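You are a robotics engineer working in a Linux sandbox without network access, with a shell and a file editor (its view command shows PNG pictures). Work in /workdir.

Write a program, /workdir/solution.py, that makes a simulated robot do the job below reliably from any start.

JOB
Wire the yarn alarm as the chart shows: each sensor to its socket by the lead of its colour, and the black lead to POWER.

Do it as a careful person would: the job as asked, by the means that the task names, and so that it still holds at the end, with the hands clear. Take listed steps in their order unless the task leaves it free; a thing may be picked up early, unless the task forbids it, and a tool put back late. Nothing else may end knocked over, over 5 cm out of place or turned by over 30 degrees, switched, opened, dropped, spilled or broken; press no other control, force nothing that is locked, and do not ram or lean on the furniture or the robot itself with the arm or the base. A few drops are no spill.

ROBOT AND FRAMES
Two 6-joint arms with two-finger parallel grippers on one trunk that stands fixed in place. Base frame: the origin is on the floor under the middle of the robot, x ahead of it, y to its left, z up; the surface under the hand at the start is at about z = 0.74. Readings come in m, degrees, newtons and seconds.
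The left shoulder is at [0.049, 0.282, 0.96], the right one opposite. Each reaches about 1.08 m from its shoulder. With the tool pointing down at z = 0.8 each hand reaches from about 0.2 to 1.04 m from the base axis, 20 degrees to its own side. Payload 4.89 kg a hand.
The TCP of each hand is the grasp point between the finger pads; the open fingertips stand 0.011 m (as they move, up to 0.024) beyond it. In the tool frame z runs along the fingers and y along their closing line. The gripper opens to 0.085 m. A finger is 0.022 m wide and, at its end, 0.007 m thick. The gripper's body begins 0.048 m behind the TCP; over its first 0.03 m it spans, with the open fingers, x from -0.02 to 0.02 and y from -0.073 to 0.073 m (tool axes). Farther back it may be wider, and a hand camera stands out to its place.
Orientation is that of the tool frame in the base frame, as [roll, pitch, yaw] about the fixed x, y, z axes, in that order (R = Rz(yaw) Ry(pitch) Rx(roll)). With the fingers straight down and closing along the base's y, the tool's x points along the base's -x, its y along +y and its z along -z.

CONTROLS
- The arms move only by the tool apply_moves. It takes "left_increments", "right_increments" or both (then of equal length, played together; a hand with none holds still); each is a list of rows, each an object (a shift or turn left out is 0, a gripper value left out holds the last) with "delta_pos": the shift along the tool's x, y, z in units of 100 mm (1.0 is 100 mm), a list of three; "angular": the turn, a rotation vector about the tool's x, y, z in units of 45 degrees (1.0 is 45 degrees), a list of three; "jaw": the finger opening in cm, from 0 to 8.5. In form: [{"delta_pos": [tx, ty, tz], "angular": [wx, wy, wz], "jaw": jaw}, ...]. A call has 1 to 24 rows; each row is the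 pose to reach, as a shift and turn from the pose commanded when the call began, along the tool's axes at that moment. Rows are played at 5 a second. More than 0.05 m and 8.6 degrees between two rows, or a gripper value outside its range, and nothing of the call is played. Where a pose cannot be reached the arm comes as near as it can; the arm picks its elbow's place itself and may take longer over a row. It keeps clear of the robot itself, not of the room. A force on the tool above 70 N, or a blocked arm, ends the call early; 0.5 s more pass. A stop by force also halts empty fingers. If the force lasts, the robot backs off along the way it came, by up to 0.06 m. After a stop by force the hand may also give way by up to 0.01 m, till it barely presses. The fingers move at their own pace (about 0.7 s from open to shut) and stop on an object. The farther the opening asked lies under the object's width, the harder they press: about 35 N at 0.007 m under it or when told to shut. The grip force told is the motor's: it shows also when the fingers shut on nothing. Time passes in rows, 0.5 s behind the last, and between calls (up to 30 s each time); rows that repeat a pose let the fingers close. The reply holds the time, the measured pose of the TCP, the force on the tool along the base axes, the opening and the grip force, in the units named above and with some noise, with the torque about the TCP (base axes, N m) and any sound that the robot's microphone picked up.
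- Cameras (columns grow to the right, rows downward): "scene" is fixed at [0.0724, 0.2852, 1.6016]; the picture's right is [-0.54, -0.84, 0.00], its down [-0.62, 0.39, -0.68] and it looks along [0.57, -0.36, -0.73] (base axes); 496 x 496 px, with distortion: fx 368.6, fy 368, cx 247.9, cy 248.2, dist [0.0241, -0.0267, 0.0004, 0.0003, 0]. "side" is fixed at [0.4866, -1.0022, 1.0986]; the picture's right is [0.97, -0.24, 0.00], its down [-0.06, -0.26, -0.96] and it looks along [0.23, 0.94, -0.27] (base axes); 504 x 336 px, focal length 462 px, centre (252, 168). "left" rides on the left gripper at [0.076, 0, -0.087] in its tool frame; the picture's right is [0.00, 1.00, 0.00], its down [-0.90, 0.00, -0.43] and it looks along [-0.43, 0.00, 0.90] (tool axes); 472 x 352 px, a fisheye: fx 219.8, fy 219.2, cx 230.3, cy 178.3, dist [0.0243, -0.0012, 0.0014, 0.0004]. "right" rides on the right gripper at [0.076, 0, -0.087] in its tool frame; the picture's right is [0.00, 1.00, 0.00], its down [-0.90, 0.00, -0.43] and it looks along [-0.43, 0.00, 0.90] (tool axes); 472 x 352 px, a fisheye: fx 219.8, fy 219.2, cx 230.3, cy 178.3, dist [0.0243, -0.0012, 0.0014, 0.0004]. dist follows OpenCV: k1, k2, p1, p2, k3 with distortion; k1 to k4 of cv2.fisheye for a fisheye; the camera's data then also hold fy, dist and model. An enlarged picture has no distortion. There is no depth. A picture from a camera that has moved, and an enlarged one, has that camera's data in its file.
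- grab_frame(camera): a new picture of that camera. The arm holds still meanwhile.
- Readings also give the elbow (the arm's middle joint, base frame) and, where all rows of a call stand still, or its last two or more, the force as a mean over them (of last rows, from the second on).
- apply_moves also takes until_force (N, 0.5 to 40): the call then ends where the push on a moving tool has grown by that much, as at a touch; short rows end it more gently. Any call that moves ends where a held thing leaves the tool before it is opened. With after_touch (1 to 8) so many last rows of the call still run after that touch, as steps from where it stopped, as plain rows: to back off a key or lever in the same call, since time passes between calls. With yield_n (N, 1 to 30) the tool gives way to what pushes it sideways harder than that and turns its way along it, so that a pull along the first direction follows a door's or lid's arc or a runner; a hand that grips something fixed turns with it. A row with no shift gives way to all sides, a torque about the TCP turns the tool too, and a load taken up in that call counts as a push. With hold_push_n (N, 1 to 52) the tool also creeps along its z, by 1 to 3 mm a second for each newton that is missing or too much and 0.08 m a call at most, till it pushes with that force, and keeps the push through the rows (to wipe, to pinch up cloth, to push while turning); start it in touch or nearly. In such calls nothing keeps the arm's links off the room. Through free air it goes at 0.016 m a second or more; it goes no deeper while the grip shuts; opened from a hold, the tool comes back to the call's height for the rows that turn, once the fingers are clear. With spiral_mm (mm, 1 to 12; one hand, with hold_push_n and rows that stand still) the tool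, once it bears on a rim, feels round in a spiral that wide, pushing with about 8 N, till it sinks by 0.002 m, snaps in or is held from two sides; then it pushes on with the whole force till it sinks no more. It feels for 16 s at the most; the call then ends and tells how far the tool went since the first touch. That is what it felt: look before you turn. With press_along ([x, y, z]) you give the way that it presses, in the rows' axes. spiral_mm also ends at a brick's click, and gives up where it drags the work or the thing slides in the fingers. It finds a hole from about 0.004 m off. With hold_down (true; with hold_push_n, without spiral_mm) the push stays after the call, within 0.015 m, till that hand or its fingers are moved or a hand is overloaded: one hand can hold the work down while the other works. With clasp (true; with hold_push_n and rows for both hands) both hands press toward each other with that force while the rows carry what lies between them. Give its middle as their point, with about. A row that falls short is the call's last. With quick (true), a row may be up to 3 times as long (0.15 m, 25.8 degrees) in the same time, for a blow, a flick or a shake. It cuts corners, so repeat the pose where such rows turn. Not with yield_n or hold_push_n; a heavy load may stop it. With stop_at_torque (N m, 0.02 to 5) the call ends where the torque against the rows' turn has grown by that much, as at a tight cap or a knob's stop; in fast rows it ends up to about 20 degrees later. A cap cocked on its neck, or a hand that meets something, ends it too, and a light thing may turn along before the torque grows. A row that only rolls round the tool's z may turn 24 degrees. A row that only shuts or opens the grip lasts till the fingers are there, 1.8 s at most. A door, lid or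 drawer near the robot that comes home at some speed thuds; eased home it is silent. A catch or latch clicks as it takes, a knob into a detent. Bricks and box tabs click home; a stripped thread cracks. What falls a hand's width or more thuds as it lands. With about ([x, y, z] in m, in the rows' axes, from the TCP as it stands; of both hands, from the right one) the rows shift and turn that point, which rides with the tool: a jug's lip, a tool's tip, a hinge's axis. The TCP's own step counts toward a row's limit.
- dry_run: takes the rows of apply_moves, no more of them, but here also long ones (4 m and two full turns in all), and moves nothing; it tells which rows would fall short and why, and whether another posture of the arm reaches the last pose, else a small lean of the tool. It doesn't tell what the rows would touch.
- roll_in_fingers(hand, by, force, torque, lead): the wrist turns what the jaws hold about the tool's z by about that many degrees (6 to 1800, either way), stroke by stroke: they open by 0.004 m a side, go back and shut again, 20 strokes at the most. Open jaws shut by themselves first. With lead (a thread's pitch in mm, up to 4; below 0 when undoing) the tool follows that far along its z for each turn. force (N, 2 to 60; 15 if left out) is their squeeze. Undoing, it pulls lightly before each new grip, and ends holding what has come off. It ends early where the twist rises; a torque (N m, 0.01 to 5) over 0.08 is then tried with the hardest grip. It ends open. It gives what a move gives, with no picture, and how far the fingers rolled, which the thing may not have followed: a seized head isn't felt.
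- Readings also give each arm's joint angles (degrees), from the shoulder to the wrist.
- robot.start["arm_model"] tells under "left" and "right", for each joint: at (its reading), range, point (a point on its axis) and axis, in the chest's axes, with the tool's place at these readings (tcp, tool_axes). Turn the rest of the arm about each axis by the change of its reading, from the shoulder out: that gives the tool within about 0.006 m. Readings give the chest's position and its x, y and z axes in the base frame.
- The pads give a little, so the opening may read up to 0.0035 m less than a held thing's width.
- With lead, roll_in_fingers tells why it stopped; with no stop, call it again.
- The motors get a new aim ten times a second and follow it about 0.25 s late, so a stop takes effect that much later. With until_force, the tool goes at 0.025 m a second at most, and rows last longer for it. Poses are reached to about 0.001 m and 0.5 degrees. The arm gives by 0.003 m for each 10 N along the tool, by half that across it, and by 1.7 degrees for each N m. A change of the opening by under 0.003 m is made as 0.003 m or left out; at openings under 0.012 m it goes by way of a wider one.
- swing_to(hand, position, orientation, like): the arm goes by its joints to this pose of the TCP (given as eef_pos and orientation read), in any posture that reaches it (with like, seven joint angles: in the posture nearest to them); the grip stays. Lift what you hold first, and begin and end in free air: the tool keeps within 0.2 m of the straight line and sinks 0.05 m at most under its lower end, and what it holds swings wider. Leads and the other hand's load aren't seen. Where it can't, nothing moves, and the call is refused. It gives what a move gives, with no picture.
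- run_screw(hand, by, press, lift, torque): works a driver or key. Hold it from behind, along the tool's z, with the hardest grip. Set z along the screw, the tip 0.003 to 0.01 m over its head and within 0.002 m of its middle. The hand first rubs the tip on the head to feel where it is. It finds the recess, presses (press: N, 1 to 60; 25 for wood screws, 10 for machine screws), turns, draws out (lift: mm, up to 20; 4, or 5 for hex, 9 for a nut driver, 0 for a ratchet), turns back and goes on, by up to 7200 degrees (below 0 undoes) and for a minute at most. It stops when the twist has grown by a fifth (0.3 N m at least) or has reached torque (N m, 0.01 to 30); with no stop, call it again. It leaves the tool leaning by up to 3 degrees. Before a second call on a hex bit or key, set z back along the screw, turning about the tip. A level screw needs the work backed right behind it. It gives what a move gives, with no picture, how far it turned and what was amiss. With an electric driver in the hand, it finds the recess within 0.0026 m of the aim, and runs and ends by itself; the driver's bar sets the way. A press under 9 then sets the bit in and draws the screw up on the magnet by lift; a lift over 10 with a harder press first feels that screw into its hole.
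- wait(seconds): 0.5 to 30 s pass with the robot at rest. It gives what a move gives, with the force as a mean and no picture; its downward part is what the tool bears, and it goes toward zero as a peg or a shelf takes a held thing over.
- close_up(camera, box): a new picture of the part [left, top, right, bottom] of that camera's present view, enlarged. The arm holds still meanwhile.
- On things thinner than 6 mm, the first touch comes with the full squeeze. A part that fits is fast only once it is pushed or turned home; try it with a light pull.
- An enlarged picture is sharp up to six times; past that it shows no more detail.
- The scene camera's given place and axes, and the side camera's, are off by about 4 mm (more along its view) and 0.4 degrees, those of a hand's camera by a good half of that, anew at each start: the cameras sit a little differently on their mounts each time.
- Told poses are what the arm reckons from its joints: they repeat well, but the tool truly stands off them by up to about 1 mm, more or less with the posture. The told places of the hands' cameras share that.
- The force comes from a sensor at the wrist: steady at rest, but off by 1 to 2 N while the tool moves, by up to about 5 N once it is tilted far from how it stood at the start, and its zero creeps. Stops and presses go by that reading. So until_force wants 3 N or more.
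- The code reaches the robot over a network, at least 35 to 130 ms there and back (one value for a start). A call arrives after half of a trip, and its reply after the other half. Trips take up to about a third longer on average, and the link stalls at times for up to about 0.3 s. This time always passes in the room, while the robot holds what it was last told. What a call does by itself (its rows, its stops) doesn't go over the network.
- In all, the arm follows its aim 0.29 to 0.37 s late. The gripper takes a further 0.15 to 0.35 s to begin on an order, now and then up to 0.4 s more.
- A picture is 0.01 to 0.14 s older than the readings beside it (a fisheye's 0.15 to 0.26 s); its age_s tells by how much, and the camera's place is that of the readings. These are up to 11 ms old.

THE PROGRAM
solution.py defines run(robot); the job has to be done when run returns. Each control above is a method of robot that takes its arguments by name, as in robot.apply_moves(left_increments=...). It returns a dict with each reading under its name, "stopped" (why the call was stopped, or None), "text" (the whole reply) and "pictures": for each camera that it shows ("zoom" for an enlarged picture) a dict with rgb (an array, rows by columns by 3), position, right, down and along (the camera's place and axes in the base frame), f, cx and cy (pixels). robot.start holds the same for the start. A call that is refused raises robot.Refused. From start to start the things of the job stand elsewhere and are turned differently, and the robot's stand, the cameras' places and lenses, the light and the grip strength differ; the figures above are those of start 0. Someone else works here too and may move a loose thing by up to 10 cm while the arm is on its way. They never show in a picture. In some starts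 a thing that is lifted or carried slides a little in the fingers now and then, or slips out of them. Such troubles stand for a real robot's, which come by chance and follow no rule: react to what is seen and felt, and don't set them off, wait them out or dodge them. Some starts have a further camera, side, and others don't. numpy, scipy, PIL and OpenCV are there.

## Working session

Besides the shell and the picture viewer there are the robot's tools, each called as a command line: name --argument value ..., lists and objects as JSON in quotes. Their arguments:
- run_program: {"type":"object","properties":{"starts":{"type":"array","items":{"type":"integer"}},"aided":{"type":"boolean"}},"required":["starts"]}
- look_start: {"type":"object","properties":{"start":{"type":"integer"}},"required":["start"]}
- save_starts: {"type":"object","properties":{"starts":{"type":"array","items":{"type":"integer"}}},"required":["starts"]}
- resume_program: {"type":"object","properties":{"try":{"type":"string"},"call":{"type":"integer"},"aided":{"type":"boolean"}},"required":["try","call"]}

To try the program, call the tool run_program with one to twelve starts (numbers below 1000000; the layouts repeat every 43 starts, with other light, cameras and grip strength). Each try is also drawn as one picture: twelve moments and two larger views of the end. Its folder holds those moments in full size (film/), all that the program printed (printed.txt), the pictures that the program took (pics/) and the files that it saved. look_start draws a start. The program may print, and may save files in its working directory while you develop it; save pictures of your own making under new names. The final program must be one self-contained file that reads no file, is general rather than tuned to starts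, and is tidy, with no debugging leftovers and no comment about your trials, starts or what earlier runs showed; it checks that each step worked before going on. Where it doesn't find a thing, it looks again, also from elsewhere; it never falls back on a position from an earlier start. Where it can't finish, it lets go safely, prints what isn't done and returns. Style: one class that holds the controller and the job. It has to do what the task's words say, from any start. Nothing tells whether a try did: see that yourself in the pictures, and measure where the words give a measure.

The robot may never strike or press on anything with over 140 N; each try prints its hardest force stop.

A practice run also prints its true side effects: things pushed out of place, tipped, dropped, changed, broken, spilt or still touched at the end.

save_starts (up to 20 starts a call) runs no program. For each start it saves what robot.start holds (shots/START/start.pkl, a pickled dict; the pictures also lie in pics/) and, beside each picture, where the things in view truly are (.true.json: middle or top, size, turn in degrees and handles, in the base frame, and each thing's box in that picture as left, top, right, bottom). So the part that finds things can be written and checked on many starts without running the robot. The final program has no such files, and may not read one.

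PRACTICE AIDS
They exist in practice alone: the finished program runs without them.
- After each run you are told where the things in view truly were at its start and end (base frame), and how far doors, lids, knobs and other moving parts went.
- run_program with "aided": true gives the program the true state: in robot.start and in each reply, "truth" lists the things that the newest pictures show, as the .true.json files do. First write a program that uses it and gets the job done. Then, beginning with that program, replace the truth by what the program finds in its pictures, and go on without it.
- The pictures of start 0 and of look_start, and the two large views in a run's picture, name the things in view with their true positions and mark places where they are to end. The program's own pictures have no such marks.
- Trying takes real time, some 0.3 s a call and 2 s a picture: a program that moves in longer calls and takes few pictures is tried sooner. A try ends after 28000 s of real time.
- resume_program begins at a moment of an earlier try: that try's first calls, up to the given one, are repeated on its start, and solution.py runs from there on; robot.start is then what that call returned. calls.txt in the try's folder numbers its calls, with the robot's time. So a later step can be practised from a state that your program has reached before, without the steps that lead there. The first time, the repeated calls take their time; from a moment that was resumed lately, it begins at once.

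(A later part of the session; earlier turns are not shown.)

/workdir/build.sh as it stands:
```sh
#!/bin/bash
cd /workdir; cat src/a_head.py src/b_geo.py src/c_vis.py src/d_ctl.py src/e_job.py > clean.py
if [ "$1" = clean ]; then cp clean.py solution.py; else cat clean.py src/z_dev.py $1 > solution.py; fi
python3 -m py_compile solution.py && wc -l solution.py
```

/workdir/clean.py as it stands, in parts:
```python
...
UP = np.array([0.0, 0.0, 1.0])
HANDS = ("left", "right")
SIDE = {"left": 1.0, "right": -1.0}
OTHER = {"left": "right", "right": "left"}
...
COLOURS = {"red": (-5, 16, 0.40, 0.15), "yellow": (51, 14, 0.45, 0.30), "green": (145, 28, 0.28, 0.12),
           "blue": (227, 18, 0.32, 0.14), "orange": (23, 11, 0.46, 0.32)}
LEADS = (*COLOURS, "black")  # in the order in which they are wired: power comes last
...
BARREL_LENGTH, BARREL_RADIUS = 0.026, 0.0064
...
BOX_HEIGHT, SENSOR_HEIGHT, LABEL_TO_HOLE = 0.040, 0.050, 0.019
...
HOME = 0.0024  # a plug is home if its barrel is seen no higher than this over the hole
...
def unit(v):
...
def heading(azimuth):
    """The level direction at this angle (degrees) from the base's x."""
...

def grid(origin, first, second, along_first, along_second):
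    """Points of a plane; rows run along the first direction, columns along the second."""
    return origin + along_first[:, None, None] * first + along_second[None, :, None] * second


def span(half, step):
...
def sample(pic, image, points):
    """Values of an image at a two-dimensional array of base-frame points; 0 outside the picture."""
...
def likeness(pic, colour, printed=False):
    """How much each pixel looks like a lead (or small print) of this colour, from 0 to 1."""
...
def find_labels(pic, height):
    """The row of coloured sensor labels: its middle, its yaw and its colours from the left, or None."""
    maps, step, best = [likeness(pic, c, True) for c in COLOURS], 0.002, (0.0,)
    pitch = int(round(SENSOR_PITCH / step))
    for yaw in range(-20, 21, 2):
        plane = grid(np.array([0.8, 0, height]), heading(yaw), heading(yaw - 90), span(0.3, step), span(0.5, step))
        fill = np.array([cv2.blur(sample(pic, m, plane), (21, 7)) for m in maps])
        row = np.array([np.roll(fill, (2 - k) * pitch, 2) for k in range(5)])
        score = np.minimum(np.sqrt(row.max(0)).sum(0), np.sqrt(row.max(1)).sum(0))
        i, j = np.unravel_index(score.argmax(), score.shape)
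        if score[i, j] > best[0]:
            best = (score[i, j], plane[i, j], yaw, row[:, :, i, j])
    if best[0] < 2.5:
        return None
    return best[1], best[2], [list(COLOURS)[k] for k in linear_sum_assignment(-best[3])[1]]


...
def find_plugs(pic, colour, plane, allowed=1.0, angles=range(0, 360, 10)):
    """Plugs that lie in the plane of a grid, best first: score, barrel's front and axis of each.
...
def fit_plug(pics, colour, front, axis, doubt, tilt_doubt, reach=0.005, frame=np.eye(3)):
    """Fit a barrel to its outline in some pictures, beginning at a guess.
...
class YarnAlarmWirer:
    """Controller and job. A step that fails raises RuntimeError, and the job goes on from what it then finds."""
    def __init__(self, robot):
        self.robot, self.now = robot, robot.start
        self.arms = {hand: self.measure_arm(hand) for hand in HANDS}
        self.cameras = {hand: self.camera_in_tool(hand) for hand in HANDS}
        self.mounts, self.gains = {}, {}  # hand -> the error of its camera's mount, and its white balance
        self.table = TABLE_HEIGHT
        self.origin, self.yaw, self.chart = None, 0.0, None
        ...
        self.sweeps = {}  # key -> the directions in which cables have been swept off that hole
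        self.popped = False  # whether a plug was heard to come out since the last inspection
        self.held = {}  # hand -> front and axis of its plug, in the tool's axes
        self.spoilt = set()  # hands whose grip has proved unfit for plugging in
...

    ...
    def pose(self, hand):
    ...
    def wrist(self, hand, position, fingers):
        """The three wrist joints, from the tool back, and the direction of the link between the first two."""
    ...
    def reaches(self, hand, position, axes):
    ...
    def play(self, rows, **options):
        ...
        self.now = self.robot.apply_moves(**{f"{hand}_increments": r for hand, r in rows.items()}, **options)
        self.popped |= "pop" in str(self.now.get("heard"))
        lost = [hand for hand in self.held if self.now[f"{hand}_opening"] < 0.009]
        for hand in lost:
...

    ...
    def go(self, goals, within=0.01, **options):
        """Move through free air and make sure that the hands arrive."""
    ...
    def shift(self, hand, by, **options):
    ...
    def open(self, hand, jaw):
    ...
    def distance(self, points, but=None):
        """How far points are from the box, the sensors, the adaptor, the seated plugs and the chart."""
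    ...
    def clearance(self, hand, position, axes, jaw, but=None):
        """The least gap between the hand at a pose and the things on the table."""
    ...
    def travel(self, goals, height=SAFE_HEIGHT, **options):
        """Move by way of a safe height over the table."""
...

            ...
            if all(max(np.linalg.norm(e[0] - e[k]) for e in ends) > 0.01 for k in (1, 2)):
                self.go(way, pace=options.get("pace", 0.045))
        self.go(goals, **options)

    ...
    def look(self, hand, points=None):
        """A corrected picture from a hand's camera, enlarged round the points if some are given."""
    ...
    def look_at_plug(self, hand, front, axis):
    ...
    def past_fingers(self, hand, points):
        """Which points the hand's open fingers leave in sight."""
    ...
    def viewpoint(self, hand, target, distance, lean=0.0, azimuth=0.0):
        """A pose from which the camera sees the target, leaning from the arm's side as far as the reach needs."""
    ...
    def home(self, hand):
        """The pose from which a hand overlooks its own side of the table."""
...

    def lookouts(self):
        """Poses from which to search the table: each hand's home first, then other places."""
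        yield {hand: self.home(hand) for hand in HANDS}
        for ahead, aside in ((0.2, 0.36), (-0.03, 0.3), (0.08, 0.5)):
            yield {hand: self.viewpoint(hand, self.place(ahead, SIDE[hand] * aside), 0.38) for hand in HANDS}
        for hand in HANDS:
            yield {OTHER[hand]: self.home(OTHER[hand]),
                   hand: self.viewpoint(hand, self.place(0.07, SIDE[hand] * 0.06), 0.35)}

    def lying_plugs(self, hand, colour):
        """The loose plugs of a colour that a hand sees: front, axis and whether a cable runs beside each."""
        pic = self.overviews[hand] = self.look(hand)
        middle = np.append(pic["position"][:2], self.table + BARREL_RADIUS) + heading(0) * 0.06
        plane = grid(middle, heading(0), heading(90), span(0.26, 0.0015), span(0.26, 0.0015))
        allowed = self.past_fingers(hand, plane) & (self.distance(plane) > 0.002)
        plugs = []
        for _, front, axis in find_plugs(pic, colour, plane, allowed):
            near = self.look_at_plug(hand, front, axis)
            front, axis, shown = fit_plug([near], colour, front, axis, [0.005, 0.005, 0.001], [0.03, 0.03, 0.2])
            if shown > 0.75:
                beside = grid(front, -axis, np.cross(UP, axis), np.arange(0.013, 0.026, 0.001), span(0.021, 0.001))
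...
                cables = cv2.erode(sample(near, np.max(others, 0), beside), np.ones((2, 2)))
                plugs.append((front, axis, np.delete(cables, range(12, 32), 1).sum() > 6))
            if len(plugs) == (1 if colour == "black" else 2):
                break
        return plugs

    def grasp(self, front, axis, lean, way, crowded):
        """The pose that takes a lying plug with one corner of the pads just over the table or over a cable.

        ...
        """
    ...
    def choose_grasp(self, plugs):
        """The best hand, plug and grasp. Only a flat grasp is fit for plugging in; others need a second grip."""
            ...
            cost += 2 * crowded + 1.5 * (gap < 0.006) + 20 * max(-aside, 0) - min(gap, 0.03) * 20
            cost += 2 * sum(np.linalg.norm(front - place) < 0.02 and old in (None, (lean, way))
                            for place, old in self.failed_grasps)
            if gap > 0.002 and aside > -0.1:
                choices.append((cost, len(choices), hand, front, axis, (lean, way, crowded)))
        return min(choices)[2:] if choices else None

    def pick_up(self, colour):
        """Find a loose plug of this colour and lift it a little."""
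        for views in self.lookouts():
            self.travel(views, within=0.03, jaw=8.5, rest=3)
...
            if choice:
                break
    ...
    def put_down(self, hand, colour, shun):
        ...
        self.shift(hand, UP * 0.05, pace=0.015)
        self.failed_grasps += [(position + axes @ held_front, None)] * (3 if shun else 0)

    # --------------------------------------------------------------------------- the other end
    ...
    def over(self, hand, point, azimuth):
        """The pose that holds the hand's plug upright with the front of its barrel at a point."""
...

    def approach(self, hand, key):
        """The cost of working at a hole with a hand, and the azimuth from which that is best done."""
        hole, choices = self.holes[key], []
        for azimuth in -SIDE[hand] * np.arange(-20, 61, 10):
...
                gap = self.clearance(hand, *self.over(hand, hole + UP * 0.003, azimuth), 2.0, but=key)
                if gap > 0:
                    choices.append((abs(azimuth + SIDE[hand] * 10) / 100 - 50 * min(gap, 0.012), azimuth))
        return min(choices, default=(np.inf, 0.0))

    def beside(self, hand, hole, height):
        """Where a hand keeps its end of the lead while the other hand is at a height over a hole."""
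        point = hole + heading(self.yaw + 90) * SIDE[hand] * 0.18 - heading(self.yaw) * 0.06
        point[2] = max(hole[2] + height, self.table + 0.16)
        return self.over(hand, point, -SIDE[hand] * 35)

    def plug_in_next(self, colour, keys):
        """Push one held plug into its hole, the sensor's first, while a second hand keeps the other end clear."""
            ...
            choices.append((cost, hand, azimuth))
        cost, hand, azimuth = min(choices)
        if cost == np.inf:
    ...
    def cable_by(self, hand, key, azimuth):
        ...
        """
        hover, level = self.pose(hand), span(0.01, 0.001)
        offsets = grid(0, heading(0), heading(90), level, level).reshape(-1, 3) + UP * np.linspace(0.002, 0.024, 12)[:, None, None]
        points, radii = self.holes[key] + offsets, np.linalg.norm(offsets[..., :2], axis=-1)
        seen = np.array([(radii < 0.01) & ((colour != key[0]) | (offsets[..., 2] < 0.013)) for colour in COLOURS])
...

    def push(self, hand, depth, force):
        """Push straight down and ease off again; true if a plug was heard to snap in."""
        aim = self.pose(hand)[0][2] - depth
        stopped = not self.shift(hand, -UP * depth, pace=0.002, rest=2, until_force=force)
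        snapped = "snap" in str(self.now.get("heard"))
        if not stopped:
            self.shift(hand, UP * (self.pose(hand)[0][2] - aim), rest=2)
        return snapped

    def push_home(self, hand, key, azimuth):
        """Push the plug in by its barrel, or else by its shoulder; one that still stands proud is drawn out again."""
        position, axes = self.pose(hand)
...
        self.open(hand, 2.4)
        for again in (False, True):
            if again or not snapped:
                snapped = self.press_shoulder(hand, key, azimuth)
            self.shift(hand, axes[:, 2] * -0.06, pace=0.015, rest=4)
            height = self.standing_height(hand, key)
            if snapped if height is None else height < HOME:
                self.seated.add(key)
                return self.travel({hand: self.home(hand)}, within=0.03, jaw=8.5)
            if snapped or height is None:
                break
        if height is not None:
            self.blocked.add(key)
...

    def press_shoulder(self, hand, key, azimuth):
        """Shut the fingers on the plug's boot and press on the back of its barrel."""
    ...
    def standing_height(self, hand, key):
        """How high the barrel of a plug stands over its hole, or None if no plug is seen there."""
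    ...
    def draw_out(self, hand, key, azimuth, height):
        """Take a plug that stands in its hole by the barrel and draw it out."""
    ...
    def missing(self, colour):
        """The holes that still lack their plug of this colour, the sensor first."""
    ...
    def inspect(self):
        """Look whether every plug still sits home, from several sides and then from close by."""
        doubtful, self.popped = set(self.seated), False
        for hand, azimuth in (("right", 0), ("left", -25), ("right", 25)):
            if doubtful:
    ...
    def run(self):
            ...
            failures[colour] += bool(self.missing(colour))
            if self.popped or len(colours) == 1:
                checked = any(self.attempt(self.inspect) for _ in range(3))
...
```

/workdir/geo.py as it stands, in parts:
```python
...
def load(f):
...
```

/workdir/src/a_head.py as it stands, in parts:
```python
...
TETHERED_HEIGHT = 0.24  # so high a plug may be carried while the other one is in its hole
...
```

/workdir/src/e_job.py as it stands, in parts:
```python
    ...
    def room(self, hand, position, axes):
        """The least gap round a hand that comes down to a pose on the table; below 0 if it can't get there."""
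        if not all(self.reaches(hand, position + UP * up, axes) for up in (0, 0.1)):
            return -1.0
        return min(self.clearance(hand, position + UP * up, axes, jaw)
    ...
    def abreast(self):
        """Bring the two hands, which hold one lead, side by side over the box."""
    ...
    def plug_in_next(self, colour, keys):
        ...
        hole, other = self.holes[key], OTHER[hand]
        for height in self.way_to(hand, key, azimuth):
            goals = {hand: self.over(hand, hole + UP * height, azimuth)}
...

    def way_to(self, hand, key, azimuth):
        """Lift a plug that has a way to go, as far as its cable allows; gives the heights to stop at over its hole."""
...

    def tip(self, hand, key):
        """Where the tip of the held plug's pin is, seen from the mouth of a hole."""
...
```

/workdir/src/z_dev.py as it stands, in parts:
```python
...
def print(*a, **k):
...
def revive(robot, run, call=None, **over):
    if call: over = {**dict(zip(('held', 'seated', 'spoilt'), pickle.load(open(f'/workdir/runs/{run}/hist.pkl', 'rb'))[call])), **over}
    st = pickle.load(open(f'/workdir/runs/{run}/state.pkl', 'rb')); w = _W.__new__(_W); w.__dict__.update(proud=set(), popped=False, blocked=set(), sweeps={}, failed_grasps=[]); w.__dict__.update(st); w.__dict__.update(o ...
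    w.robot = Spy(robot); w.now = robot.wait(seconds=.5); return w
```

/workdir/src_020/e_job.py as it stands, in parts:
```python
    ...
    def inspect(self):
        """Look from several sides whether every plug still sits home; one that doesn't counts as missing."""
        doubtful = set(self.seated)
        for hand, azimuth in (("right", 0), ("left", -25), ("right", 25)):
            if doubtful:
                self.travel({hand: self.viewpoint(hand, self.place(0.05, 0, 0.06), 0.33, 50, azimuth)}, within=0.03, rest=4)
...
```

View /workdir/v/a.png

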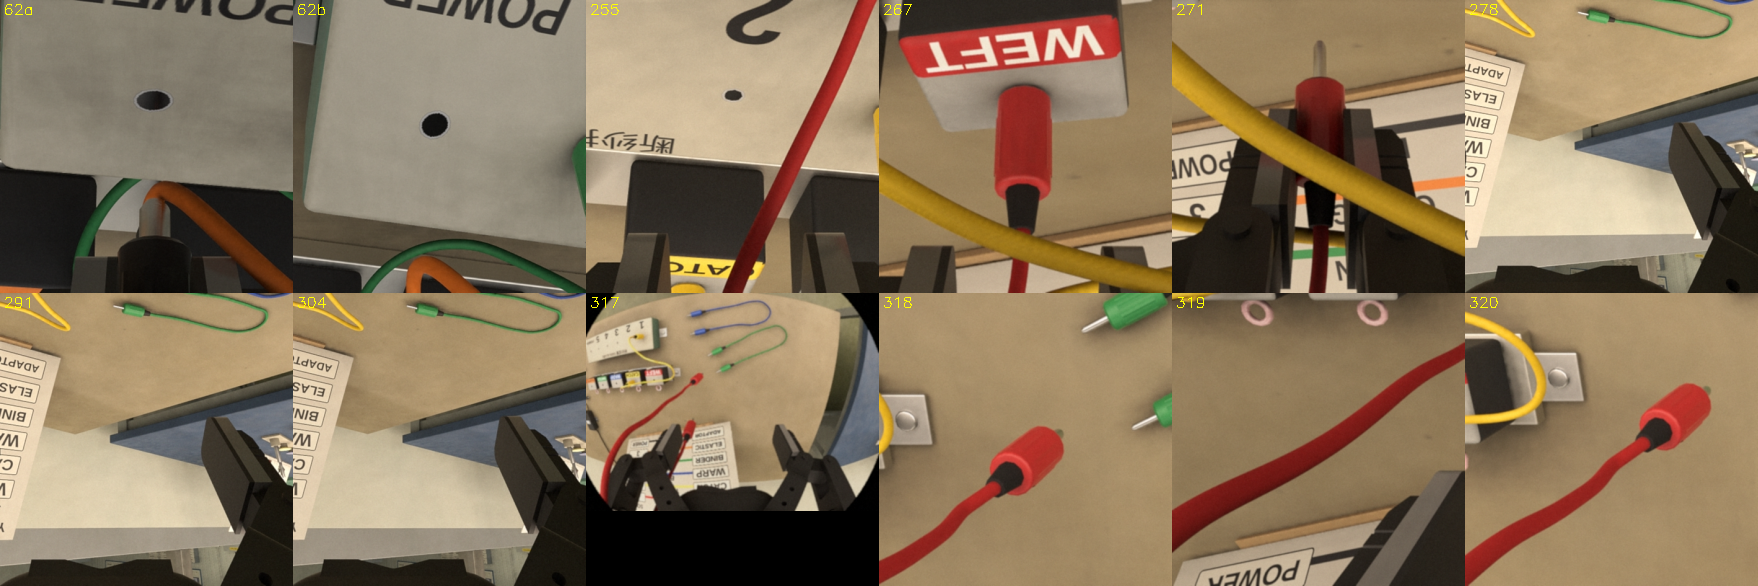

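```bash
cd /workdir && cp -r src src_023 && cat > sub.py <<'EOF'
def sub(path, old, new):
    s = open(path).read(); assert s.count(old) == 1, (path, old, s.count(old)); open(path, 'w').write(s.replace(old, new))
def swap(path, first, after, new):
    s = open(path).read(); a = s.index(first); b = s.index(after, a + 1); open(path, 'w').write(s[:a] + new + s[b:])
A, B, C, D, E, Z = ('src/' + n + '.py' for n in 'a_head b_geo c_vis d_ctl e_job z_dev'.split())
EOF
python3 - <<'EOF'
from sub import *
sub(C, "(21, 7)) for m in maps])", "(21, 7)) for m in maps]).clip(0)")
sub(B, '''def grid(origin''', '''def off_segment(point, first, second):
    """The distance of a point from the straight piece between two others, seen from above."""
    offset, along = (point - first)[:2], (second - first)[:2]
    return np.linalg.norm(offset - along * np.clip(offset @ along / (along @ along), 0, 1))


def grid(origin''')
sub(D, '''        self.popped = False  # whether a plug was heard to come out since the last inspection
''', '''        self.sounds = set()  # "snap" or "pop", if a plug was lately heard to go in or to come out
''')
sub(D, '''        self.popped |= "pop" in str(self.now.get("heard"))
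''', '''        self.sounds.update(sound for sound in ("snap", "pop") if sound in str(self.now.get("heard")))
''')
sub(D, '''self.go(way, pace=options.get("pace", 0.045))''', '''self.go(way, within=0.04, pace=options.get("pace", 0.045))''')
sub(E, '''        doubtful, self.popped = set(self.seated), False
''', '''        doubtful = set(self.seated)
        self.sounds.discard("pop")
''')
sub(E, 'if self.popped or', 'if "pop" in self.sounds or')
swap(E, '    def push(self', '    def press_shoulder', '''    def push(self, hand, depth, force):
        """Push straight down and ease off again; true if a plug was heard to snap in."""
        aim = self.pose(hand)[0][2] - depth
        self.sounds.discard("snap")
        if self.shift(hand, -UP * depth, pace=depth / 14, rest=2, until_force=force):
            self.shift(hand, UP * (self.pose(hand)[0][2] - aim), rest=2)
        return "snap" in self.sounds

    def push_home(self, hand, key, azimuth):
        """Push the plug in by its barrel, or else by its shoulder; one that still stands proud is drawn out again."""
        position, axes = self.pose(hand)
        snapped = self.push(hand, (position + axes @ self.held[hand][0] - self.holes[key])[2] + 0.014, 28)
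        self.open(hand, 2.4)
        snapped = snapped or self.press_shoulder(hand, key, azimuth)
        self.shift(hand, axes[:, 2] * -0.06, pace=0.015, rest=4)
        height = self.standing_height(hand, key)
        if snapped if height is None else height < HOME:
            self.seated.add(key)
            return self.travel({hand: self.home(hand)}, within=0.03, jaw=8.5)
        if height is not None:
            self.blocked.add(key)
            self.draw_out(hand, key, azimuth, height)
        raise RuntimeError(f"the {key[0]} plug does not go home in its {key[1]}")

''')
swap(E, '    def approach(self', '    def beside(', '''    def approach(self, hand, key):
        """The cost of working at a hole with a hand, and the azimuth from which that is best done.

        The hand keeps off the lines over which finished leads may stand as arches.
        """
        hole, choices = self.holes[key], []
        arches = [(self.holes[c, "sensor"], self.holes[c, "socket"]) for c in COLOURS if not self.missing(c)]
        for azimuth in -SIDE[hand] * np.arange(-20, 61, 10):
            if all(self.reaches(hand, *self.over(hand, hole + UP * up, azimuth)) for up in (0, 0.1, 0.2)):
                gap = self.clearance(hand, *self.over(hand, hole + UP * 0.003, azimuth), 2.0, but=key)
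                free = min([0.075] + [off_segment(hole - heading(azimuth) * 0.07, *arch) for arch in arches])
                if gap > 0:
                    choices.append((abs(azimuth + SIDE[hand] * 10) / 100 - 50 * min(gap, 0.012) - 20 * free, azimuth))
        return min(choices, default=(np.inf, 0.0))

''')
swap(E, '    def plug_in_next(self', '        cost, hand, azimuth = min(choices)', '''    def waiting_cost(self, hand, first, second):
        """The cost of letting a hand wait with the second plug. The finished lead will sink toward that hand's side."""
        waiting = self.beside(hand, self.holes[first], 0)[0]
        covered = [key for key, hole in self.holes.items() if key[1] == "sensor" and key not in self.seated
                   and 0.03 < SIDE[hand] * (hole - self.holes[first])[1] < 0.17]
        under = [key for key in self.seated if abs((waiting - self.holes[key])[1]) < 0.05]
        carry = abs((waiting - self.holes[second])[1])
        return self.approach(hand, second)[0] + 3 * carry + 0.3 * len(under) + 0.5 * len(covered)

    def plug_in_next(self, colour, keys):
        """Push one held plug into its hole, the sensor's first, while a second hand keeps the other end clear."""
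        key, choices = keys[0], []
        for hand in self.held:
            cost, azimuth = self.approach(hand, key)
            choices.append((cost + (self.waiting_cost(OTHER[hand], *keys) if len(self.held) == 2 else 0), hand, azimuth))
''')
swap(E, '    def lookouts(self', '    def grasp(self', '''    def lookouts(self):
        """Poses from which to search, with the levels to search there: first the table, then the box and the sensors."""
        yield {hand: self.home(hand) for hand in HANDS}, [0.0]
        for ahead, aside in ((0.2, 0.36), (-0.03, 0.3), (0.08, 0.5)):
            yield {hand: self.viewpoint(hand, self.place(ahead, SIDE[hand] * aside), 0.38) for hand in HANDS}, [0.0]
        for hand in HANDS:
            view = self.viewpoint(hand, self.place(0.07, SIDE[hand] * 0.06), 0.35)
            yield {OTHER[hand]: self.home(OTHER[hand]), hand: view}, [0.0, BOX_HEIGHT, SENSOR_HEIGHT]

    def lying_plugs(self, hand, colour, level):
        """The loose plugs of a colour that a hand sees on a level: front, axis and whether each is hemmed in."""
        pic = self.overviews[hand] = self.look(hand)
        middle = np.append(pic["position"][:2], self.table + level + BARREL_RADIUS) + heading(0) * 0.06
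        plane = grid(middle, heading(0), heading(90), span(0.26, 0.0015), span(0.26, 0.0015))
        gaps, plugs = self.distance(plane), []
        allowed = self.past_fingers(hand, plane) & (gaps > 0.002) & ((gaps < 0.01) | (level == 0))
        for _, front, axis in find_plugs(pic, colour, plane, allowed):
            near = self.look_at_plug(hand, front, axis)
            front, axis, shown = fit_plug([near], colour, front, axis, [0.005, 0.005, 0.001], [0.03, 0.03, 0.2])
            if shown > 0.75:
                beside = grid(front, -axis, np.cross(UP, axis), np.arange(0.013, 0.026, 0.001), span(0.021, 0.001))
                others = [likeness(near, c) for c in LEADS if c != "black" or colour != "black"]
                cables = cv2.erode(sample(near, np.max(others, 0), beside), np.ones((2, 2)))
                plugs.append((front, axis, level > 0 or np.delete(cables, range(12, 32), 1).sum() > 6))
            if len(plugs) == (1 if colour == "black" else 2):
                break
        return plugs

''')
sub(E, '''            cost += 2 * sum(np.linalg.norm(front - place) < 0.02 and old in (None, (lean, way))
                            for place, old in self.failed_grasps)
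            if gap > 0.002 and aside > -0.1:
                choices.append((cost, len(choices), hand, front, axis, (lean, way, crowded)))
''', '''            failed = [manner for place, manner in self.failed_grasps if np.linalg.norm(front - place) < 0.015]
            cost += 2 * failed.count((lean, way)) + 6 * failed.count("shunned")
            if gap > 0.002 and aside > -0.1 and len(failed) < 3:
                choices.append((cost, len(choices), hand, front, axis, (lean, way, crowded)))
''')
sub(E, '''        self.failed_grasps += [(position + axes @ held_front, None)] * (3 if shun else 0)
''', '''        if shun:
            self.failed_grasps.append((position + axes @ held_front, "shunned"))
''')
sub(E, '''        for views in self.lookouts():
            self.travel(views, within=0.03, jaw=8.5, rest=3)
            choice = self.choose_grasp([plug for hand in views for plug in self.lying_plugs(hand, colour)])
''', '''        for views, levels in self.lookouts():
            self.travel(views, within=0.03, jaw=8.5, rest=3)
            choice = self.choose_grasp([plug for hand, level in product(views, levels)
                                        for plug in self.lying_plugs(hand, colour, level)])
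''')
sub(E, '''        hover, level = self.pose(hand), span(0.01, 0.001)
        offsets = grid(0, heading(0), heading(90), level, level).reshape(-1, 3) + UP * np.linspace(0.002, 0.024, 12)[:, None, None]
''', '''        hover, level = self.pose(hand), grid(0, heading(0), heading(90), span(0.01, 0.001), span(0.01, 0.001))
        offsets = level.reshape(-1, 3) + UP * np.linspace(0.002, 0.024, 12)[:, None, None]
''')
sub(Z, "popped=False,", "sounds=set(),")
EOF
./build.sh && cat > t_hands.py <<'EOF'
import pickle, numpy as np, clean
from clean import *
for run in ('023_start62','023_start59','023_start61','023_start91','022_start55'):
    st=pickle.load(open(f'runs/{run}/state.pkl','rb')); w=YarnAlarmWirer.__new__(YarnAlarmWirer); w.__dict__.update(st)
    w.seated=set(); w.spoilt=set(); g=(np.array([.003,0,.035]),unit([np.sin(.61),0,np.cos(.61)])); w.held={h:g for h in HANDS}
    out=[]
    for c in COLOURS:
        keys=w.missing(c); ch=sorted((round(w.approach(h,keys[0])[0]+w.waiting_cost(OTHER[h],*keys),2),h,w.approach(h,keys[0])[1]) for h in HANDS)
        out.append(f'{c}: {ch[0][1][0]}{ch[0][2]:.0f} (+{ch[1][0]-ch[0][0]:.2f}) sock {w.approach(OTHER[ch[0][1]],keys[1])[1]:.0f}'); w.seated|=set(keys)
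    print(np.round(w.origin,2),' | '.join(out))
EOF
python3 t_hands.py
```

```text
1342 solution.py
[0.78 0.05 0.74] red: l-10 (+inf) sock 10 | yellow: r50 (+1.79) sock -10 | green: l-10 (+0.59) sock 10 | blue: r0 (+0.23) sock -10 | orange: r10 (+0.55) sock -10
[0.73 0.1  0.74] red: l-10 (+inf) sock 10 | yellow: r50 (+1.78) sock -10 | green: l-10 (+0.58) sock 10 | blue: r0 (+0.23) sock -10 | orange: r10 (+0.55) sock -10
[ 0.68 -0.05  0.74] red: r10 (+0.58) sock -10 | yellow: r50 (+1.79) sock -10 | green: l-10 (+0.59) sock 10 | blue: r0 (+0.23) sock -10 | orange: r10 (+0.55) sock -10
[ 0.78 -0.05  0.74] red: r10 (+0.58) sock -10 | yellow: r50 (+1.79) sock -10 | green: l-10 (+0.59) sock 10 | blue: r0 (+0.23) sock -10 | orange: r10 (+inf) sock -10
[ 0.68 -0.05  0.74] red: r10 (+0.58) sock -10 | yellow: r50 (+1.79) sock -10 | green: l-10 (+0.59) sock 10 | blue: r0 (+0.23) sock -10 | orange: r10 (+0.55) sock -10
```

```bash
cd /workdir && cat > t_reach.py <<'EOF'
import pickle, numpy as np
from clean import *
st=pickle.load(open(f'runs/023_start62/state.pkl','rb')); w=YarnAlarmWirer.__new__(YarnAlarmWirer); w.__dict__.update(st)
w.seated=set(); w.spoilt=set(); g=(np.array([.003,0,.035]),unit([np.sin(.61),0,np.cos(.61)])); w.held={h:g for h in HANDS}
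def stretch(h,p,R):
    a=w.arms[h]; return np.linalg.norm(w.wrist(h,p,R[:,2])[0][2]-a['base'])/a['length']
print(w.arms['right'])
for X in (.68,.73,.78):
  for Y in (0,.05,.1):
    print(X,Y,[ (az,[round(stretch('right',*w.over('right',np.array([X+.112,Y+.136,.79+up]),az)),2) for up in (0,.1,.2)]) for az in (10,30,50)], 'yellow', [round(stretch('right',*w.over('right',np.array([X+.112,Y+.068,.79+up]),50)),2) for up in (0,.1,.2)])
import glob,json,collections
print(collections.Counter(tuple(np.round(pickle.load(open(f,'rb'))['origin'][:2],2)) for f in glob.glob('runs/02[023]_*/state.pkl')))
EOF
python3 t_reach.py | sed 's/np.float64//g'
```

```text
{'base': array([ 0.06  , -0.42  ,  0.9599]), 'length': (0.816980353339656), 'offset': (0.13405495999999997), 'link': (0.09994025), 'tool': (0.2420299700000001)}
0.68 0 [(10, [(0.84), (0.85), (0.88)]), (30, [(0.82), (0.83), (0.86)]), (50, [(0.82), (0.83), (0.86)])] yellow [(0.78), (0.79), (0.82)]
0.68 0.05 [(10, [(0.88), (0.89), (0.92)]), (30, [(0.86), (0.87), (0.9)]), (50, [(0.86), (0.87), (0.89)])] yellow [(0.81), (0.82), (0.85)]
0.68 0.1 [(10, [(0.93), (0.94), (0.96)]), (30, [(0.9), (0.91), (0.94)]), (50, [(0.9), (0.91), (0.93)])] yellow [(0.85), (0.86), (0.88)]
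0.73 0 [(10, [(0.89), (0.9), (0.92)]), (30, [(0.87), (0.88), (0.9)]), (50, [(0.87), (0.88), (0.91)])] yellow [(0.83), (0.84), (0.87)]
0.73 0.05 [(10, [(0.93), (0.94), (0.96)]), (30, [(0.91), (0.92), (0.94)]), (50, [(0.91), (0.92), (0.94)])] yellow [(0.86), (0.87), (0.9)]
0.73 0.1 [(10, [(0.97), (0.98), (1.0)]), (30, [(0.95), (0.96), (0.98)]), (50, [(0.95), (0.95), (0.98)])] yellow [(0.9), (0.9), (0.93)]
0.78 0 [(10, [(0.94), (0.95), (0.97)]), (30, [(0.92), (0.93), (0.95)]), (50, [(0.93), (0.93), (0.96)])] yellow [(0.88), (0.89), (0.92)]
0.78 0.05 [(10, [(0.98), (0.98), (1.01)]), (30, [(0.96), (0.97), (0.99)]), (50, [(0.96), (0.97), (0.99)])] yellow [(0.91), (0.92), (0.95)]
0.78 0.1 [(10, [(1.02), (1.02), (1.05)]), (30, [(1.0), (1.0), (1.03)]), (50, [(1.0), (1.0), (1.03)])] yellow [(0.95), (0.96), (0.98)]
Counter({((0.68), (-0.05)): 6, ((0.73), (0.0)): 5, ((0.73), (-0.05)): 3, ((0.68), (0.0)): 3, ((0.78), (-0.05)): 3, ((0.73), (0.05)): 2, ((0.68), (0.05)): 2, ((0.68), (-0.1)): 2, ((0.68), (0.1)): 1, ((0.73), (0.1)): 1, ((0.78), (0.05)): 1, ((0.78), (0.1)): 1, ((0.78), (-0.0)): 1, ((0.78), (-0.1)): 1})
```

```bash
cd /workdir && python3 - <<'EOF'
from sub import *
sub(E, 'for up in (0, 0.1, 0.2)):\n                gap', 'for up in (0, 0.1)):\n                gap')
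swap(E, '    def way_to(', '    def tip(', '''    def set_out(self, hand, key, azimuth):
        """Lift a plug that has a way to go, as far as its cable allows; gives the height to arrive at over its hole."""
        hole, (position, axes) = self.holes[key], self.pose(hand)
        if key[0] == "black":
            self.shift(hand, UP * max(self.table + 0.12 - position[2], 0), pace=0.02)
            return 0.07
        if len(self.held) == 2:
            self.abreast()
        else:
            goal = self.over(hand, hole, azimuth)[0]
            self.go({hand: (np.append((2 * position + goal)[:2] / 3, self.table + TETHERED_HEIGHT), axes)}, pace=0.025)
        heights = (0.2, 0.15) if len(self.held) == 2 else (0.15,)
        return next((up for up in heights if self.reaches(hand, *self.over(hand, hole + UP * up, azimuth))), 0.1)

''')
sub(E, 'for height in self.way_to(hand, key, azimuth):', 'for height in (self.set_out(hand, key, azimuth), 0.03):')
EOF
./build.sh && python3 t_hands.py
```

```text
1343 solution.py
[0.78 0.05 0.74] red: r20 (+0.48) sock -10 | yellow: r50 (+1.79) sock -10 | green: l-10 (+0.59) sock 10 | blue: r0 (+0.23) sock -10 | orange: r10 (+0.55) sock -10
[0.73 0.1  0.74] red: r20 (+0.48) sock -10 | yellow: r50 (+1.78) sock -10 | green: l-10 (+0.58) sock 10 | blue: r0 (+0.23) sock -10 | orange: r10 (+0.55) sock -10
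[ 0.68 -0.05  0.74] red: r10 (+0.58) sock -10 | yellow: r50 (+1.79) sock -10 | green: l-10 (+0.59) sock 10 | blue: r0 (+0.23) sock -10 | orange: r10 (+0.55) sock -10
[ 0.78 -0.05  0.74] red: r10 (+0.58) sock -10 | yellow: r50 (+1.79) sock -10 | green: l-10 (+0.59) sock 10 | blue: r0 (+0.23) sock -10 | orange: r10 (+1.04) sock -10
[ 0.68 -0.05  0.74] red: r10 (+0.58) sock -10 | yellow: r50 (+1.79) sock -10 | green: l-10 (+0.59) sock 10 | blue: r0 (+0.23) sock -10 | orange: r10 (+0.55) sock -10
```

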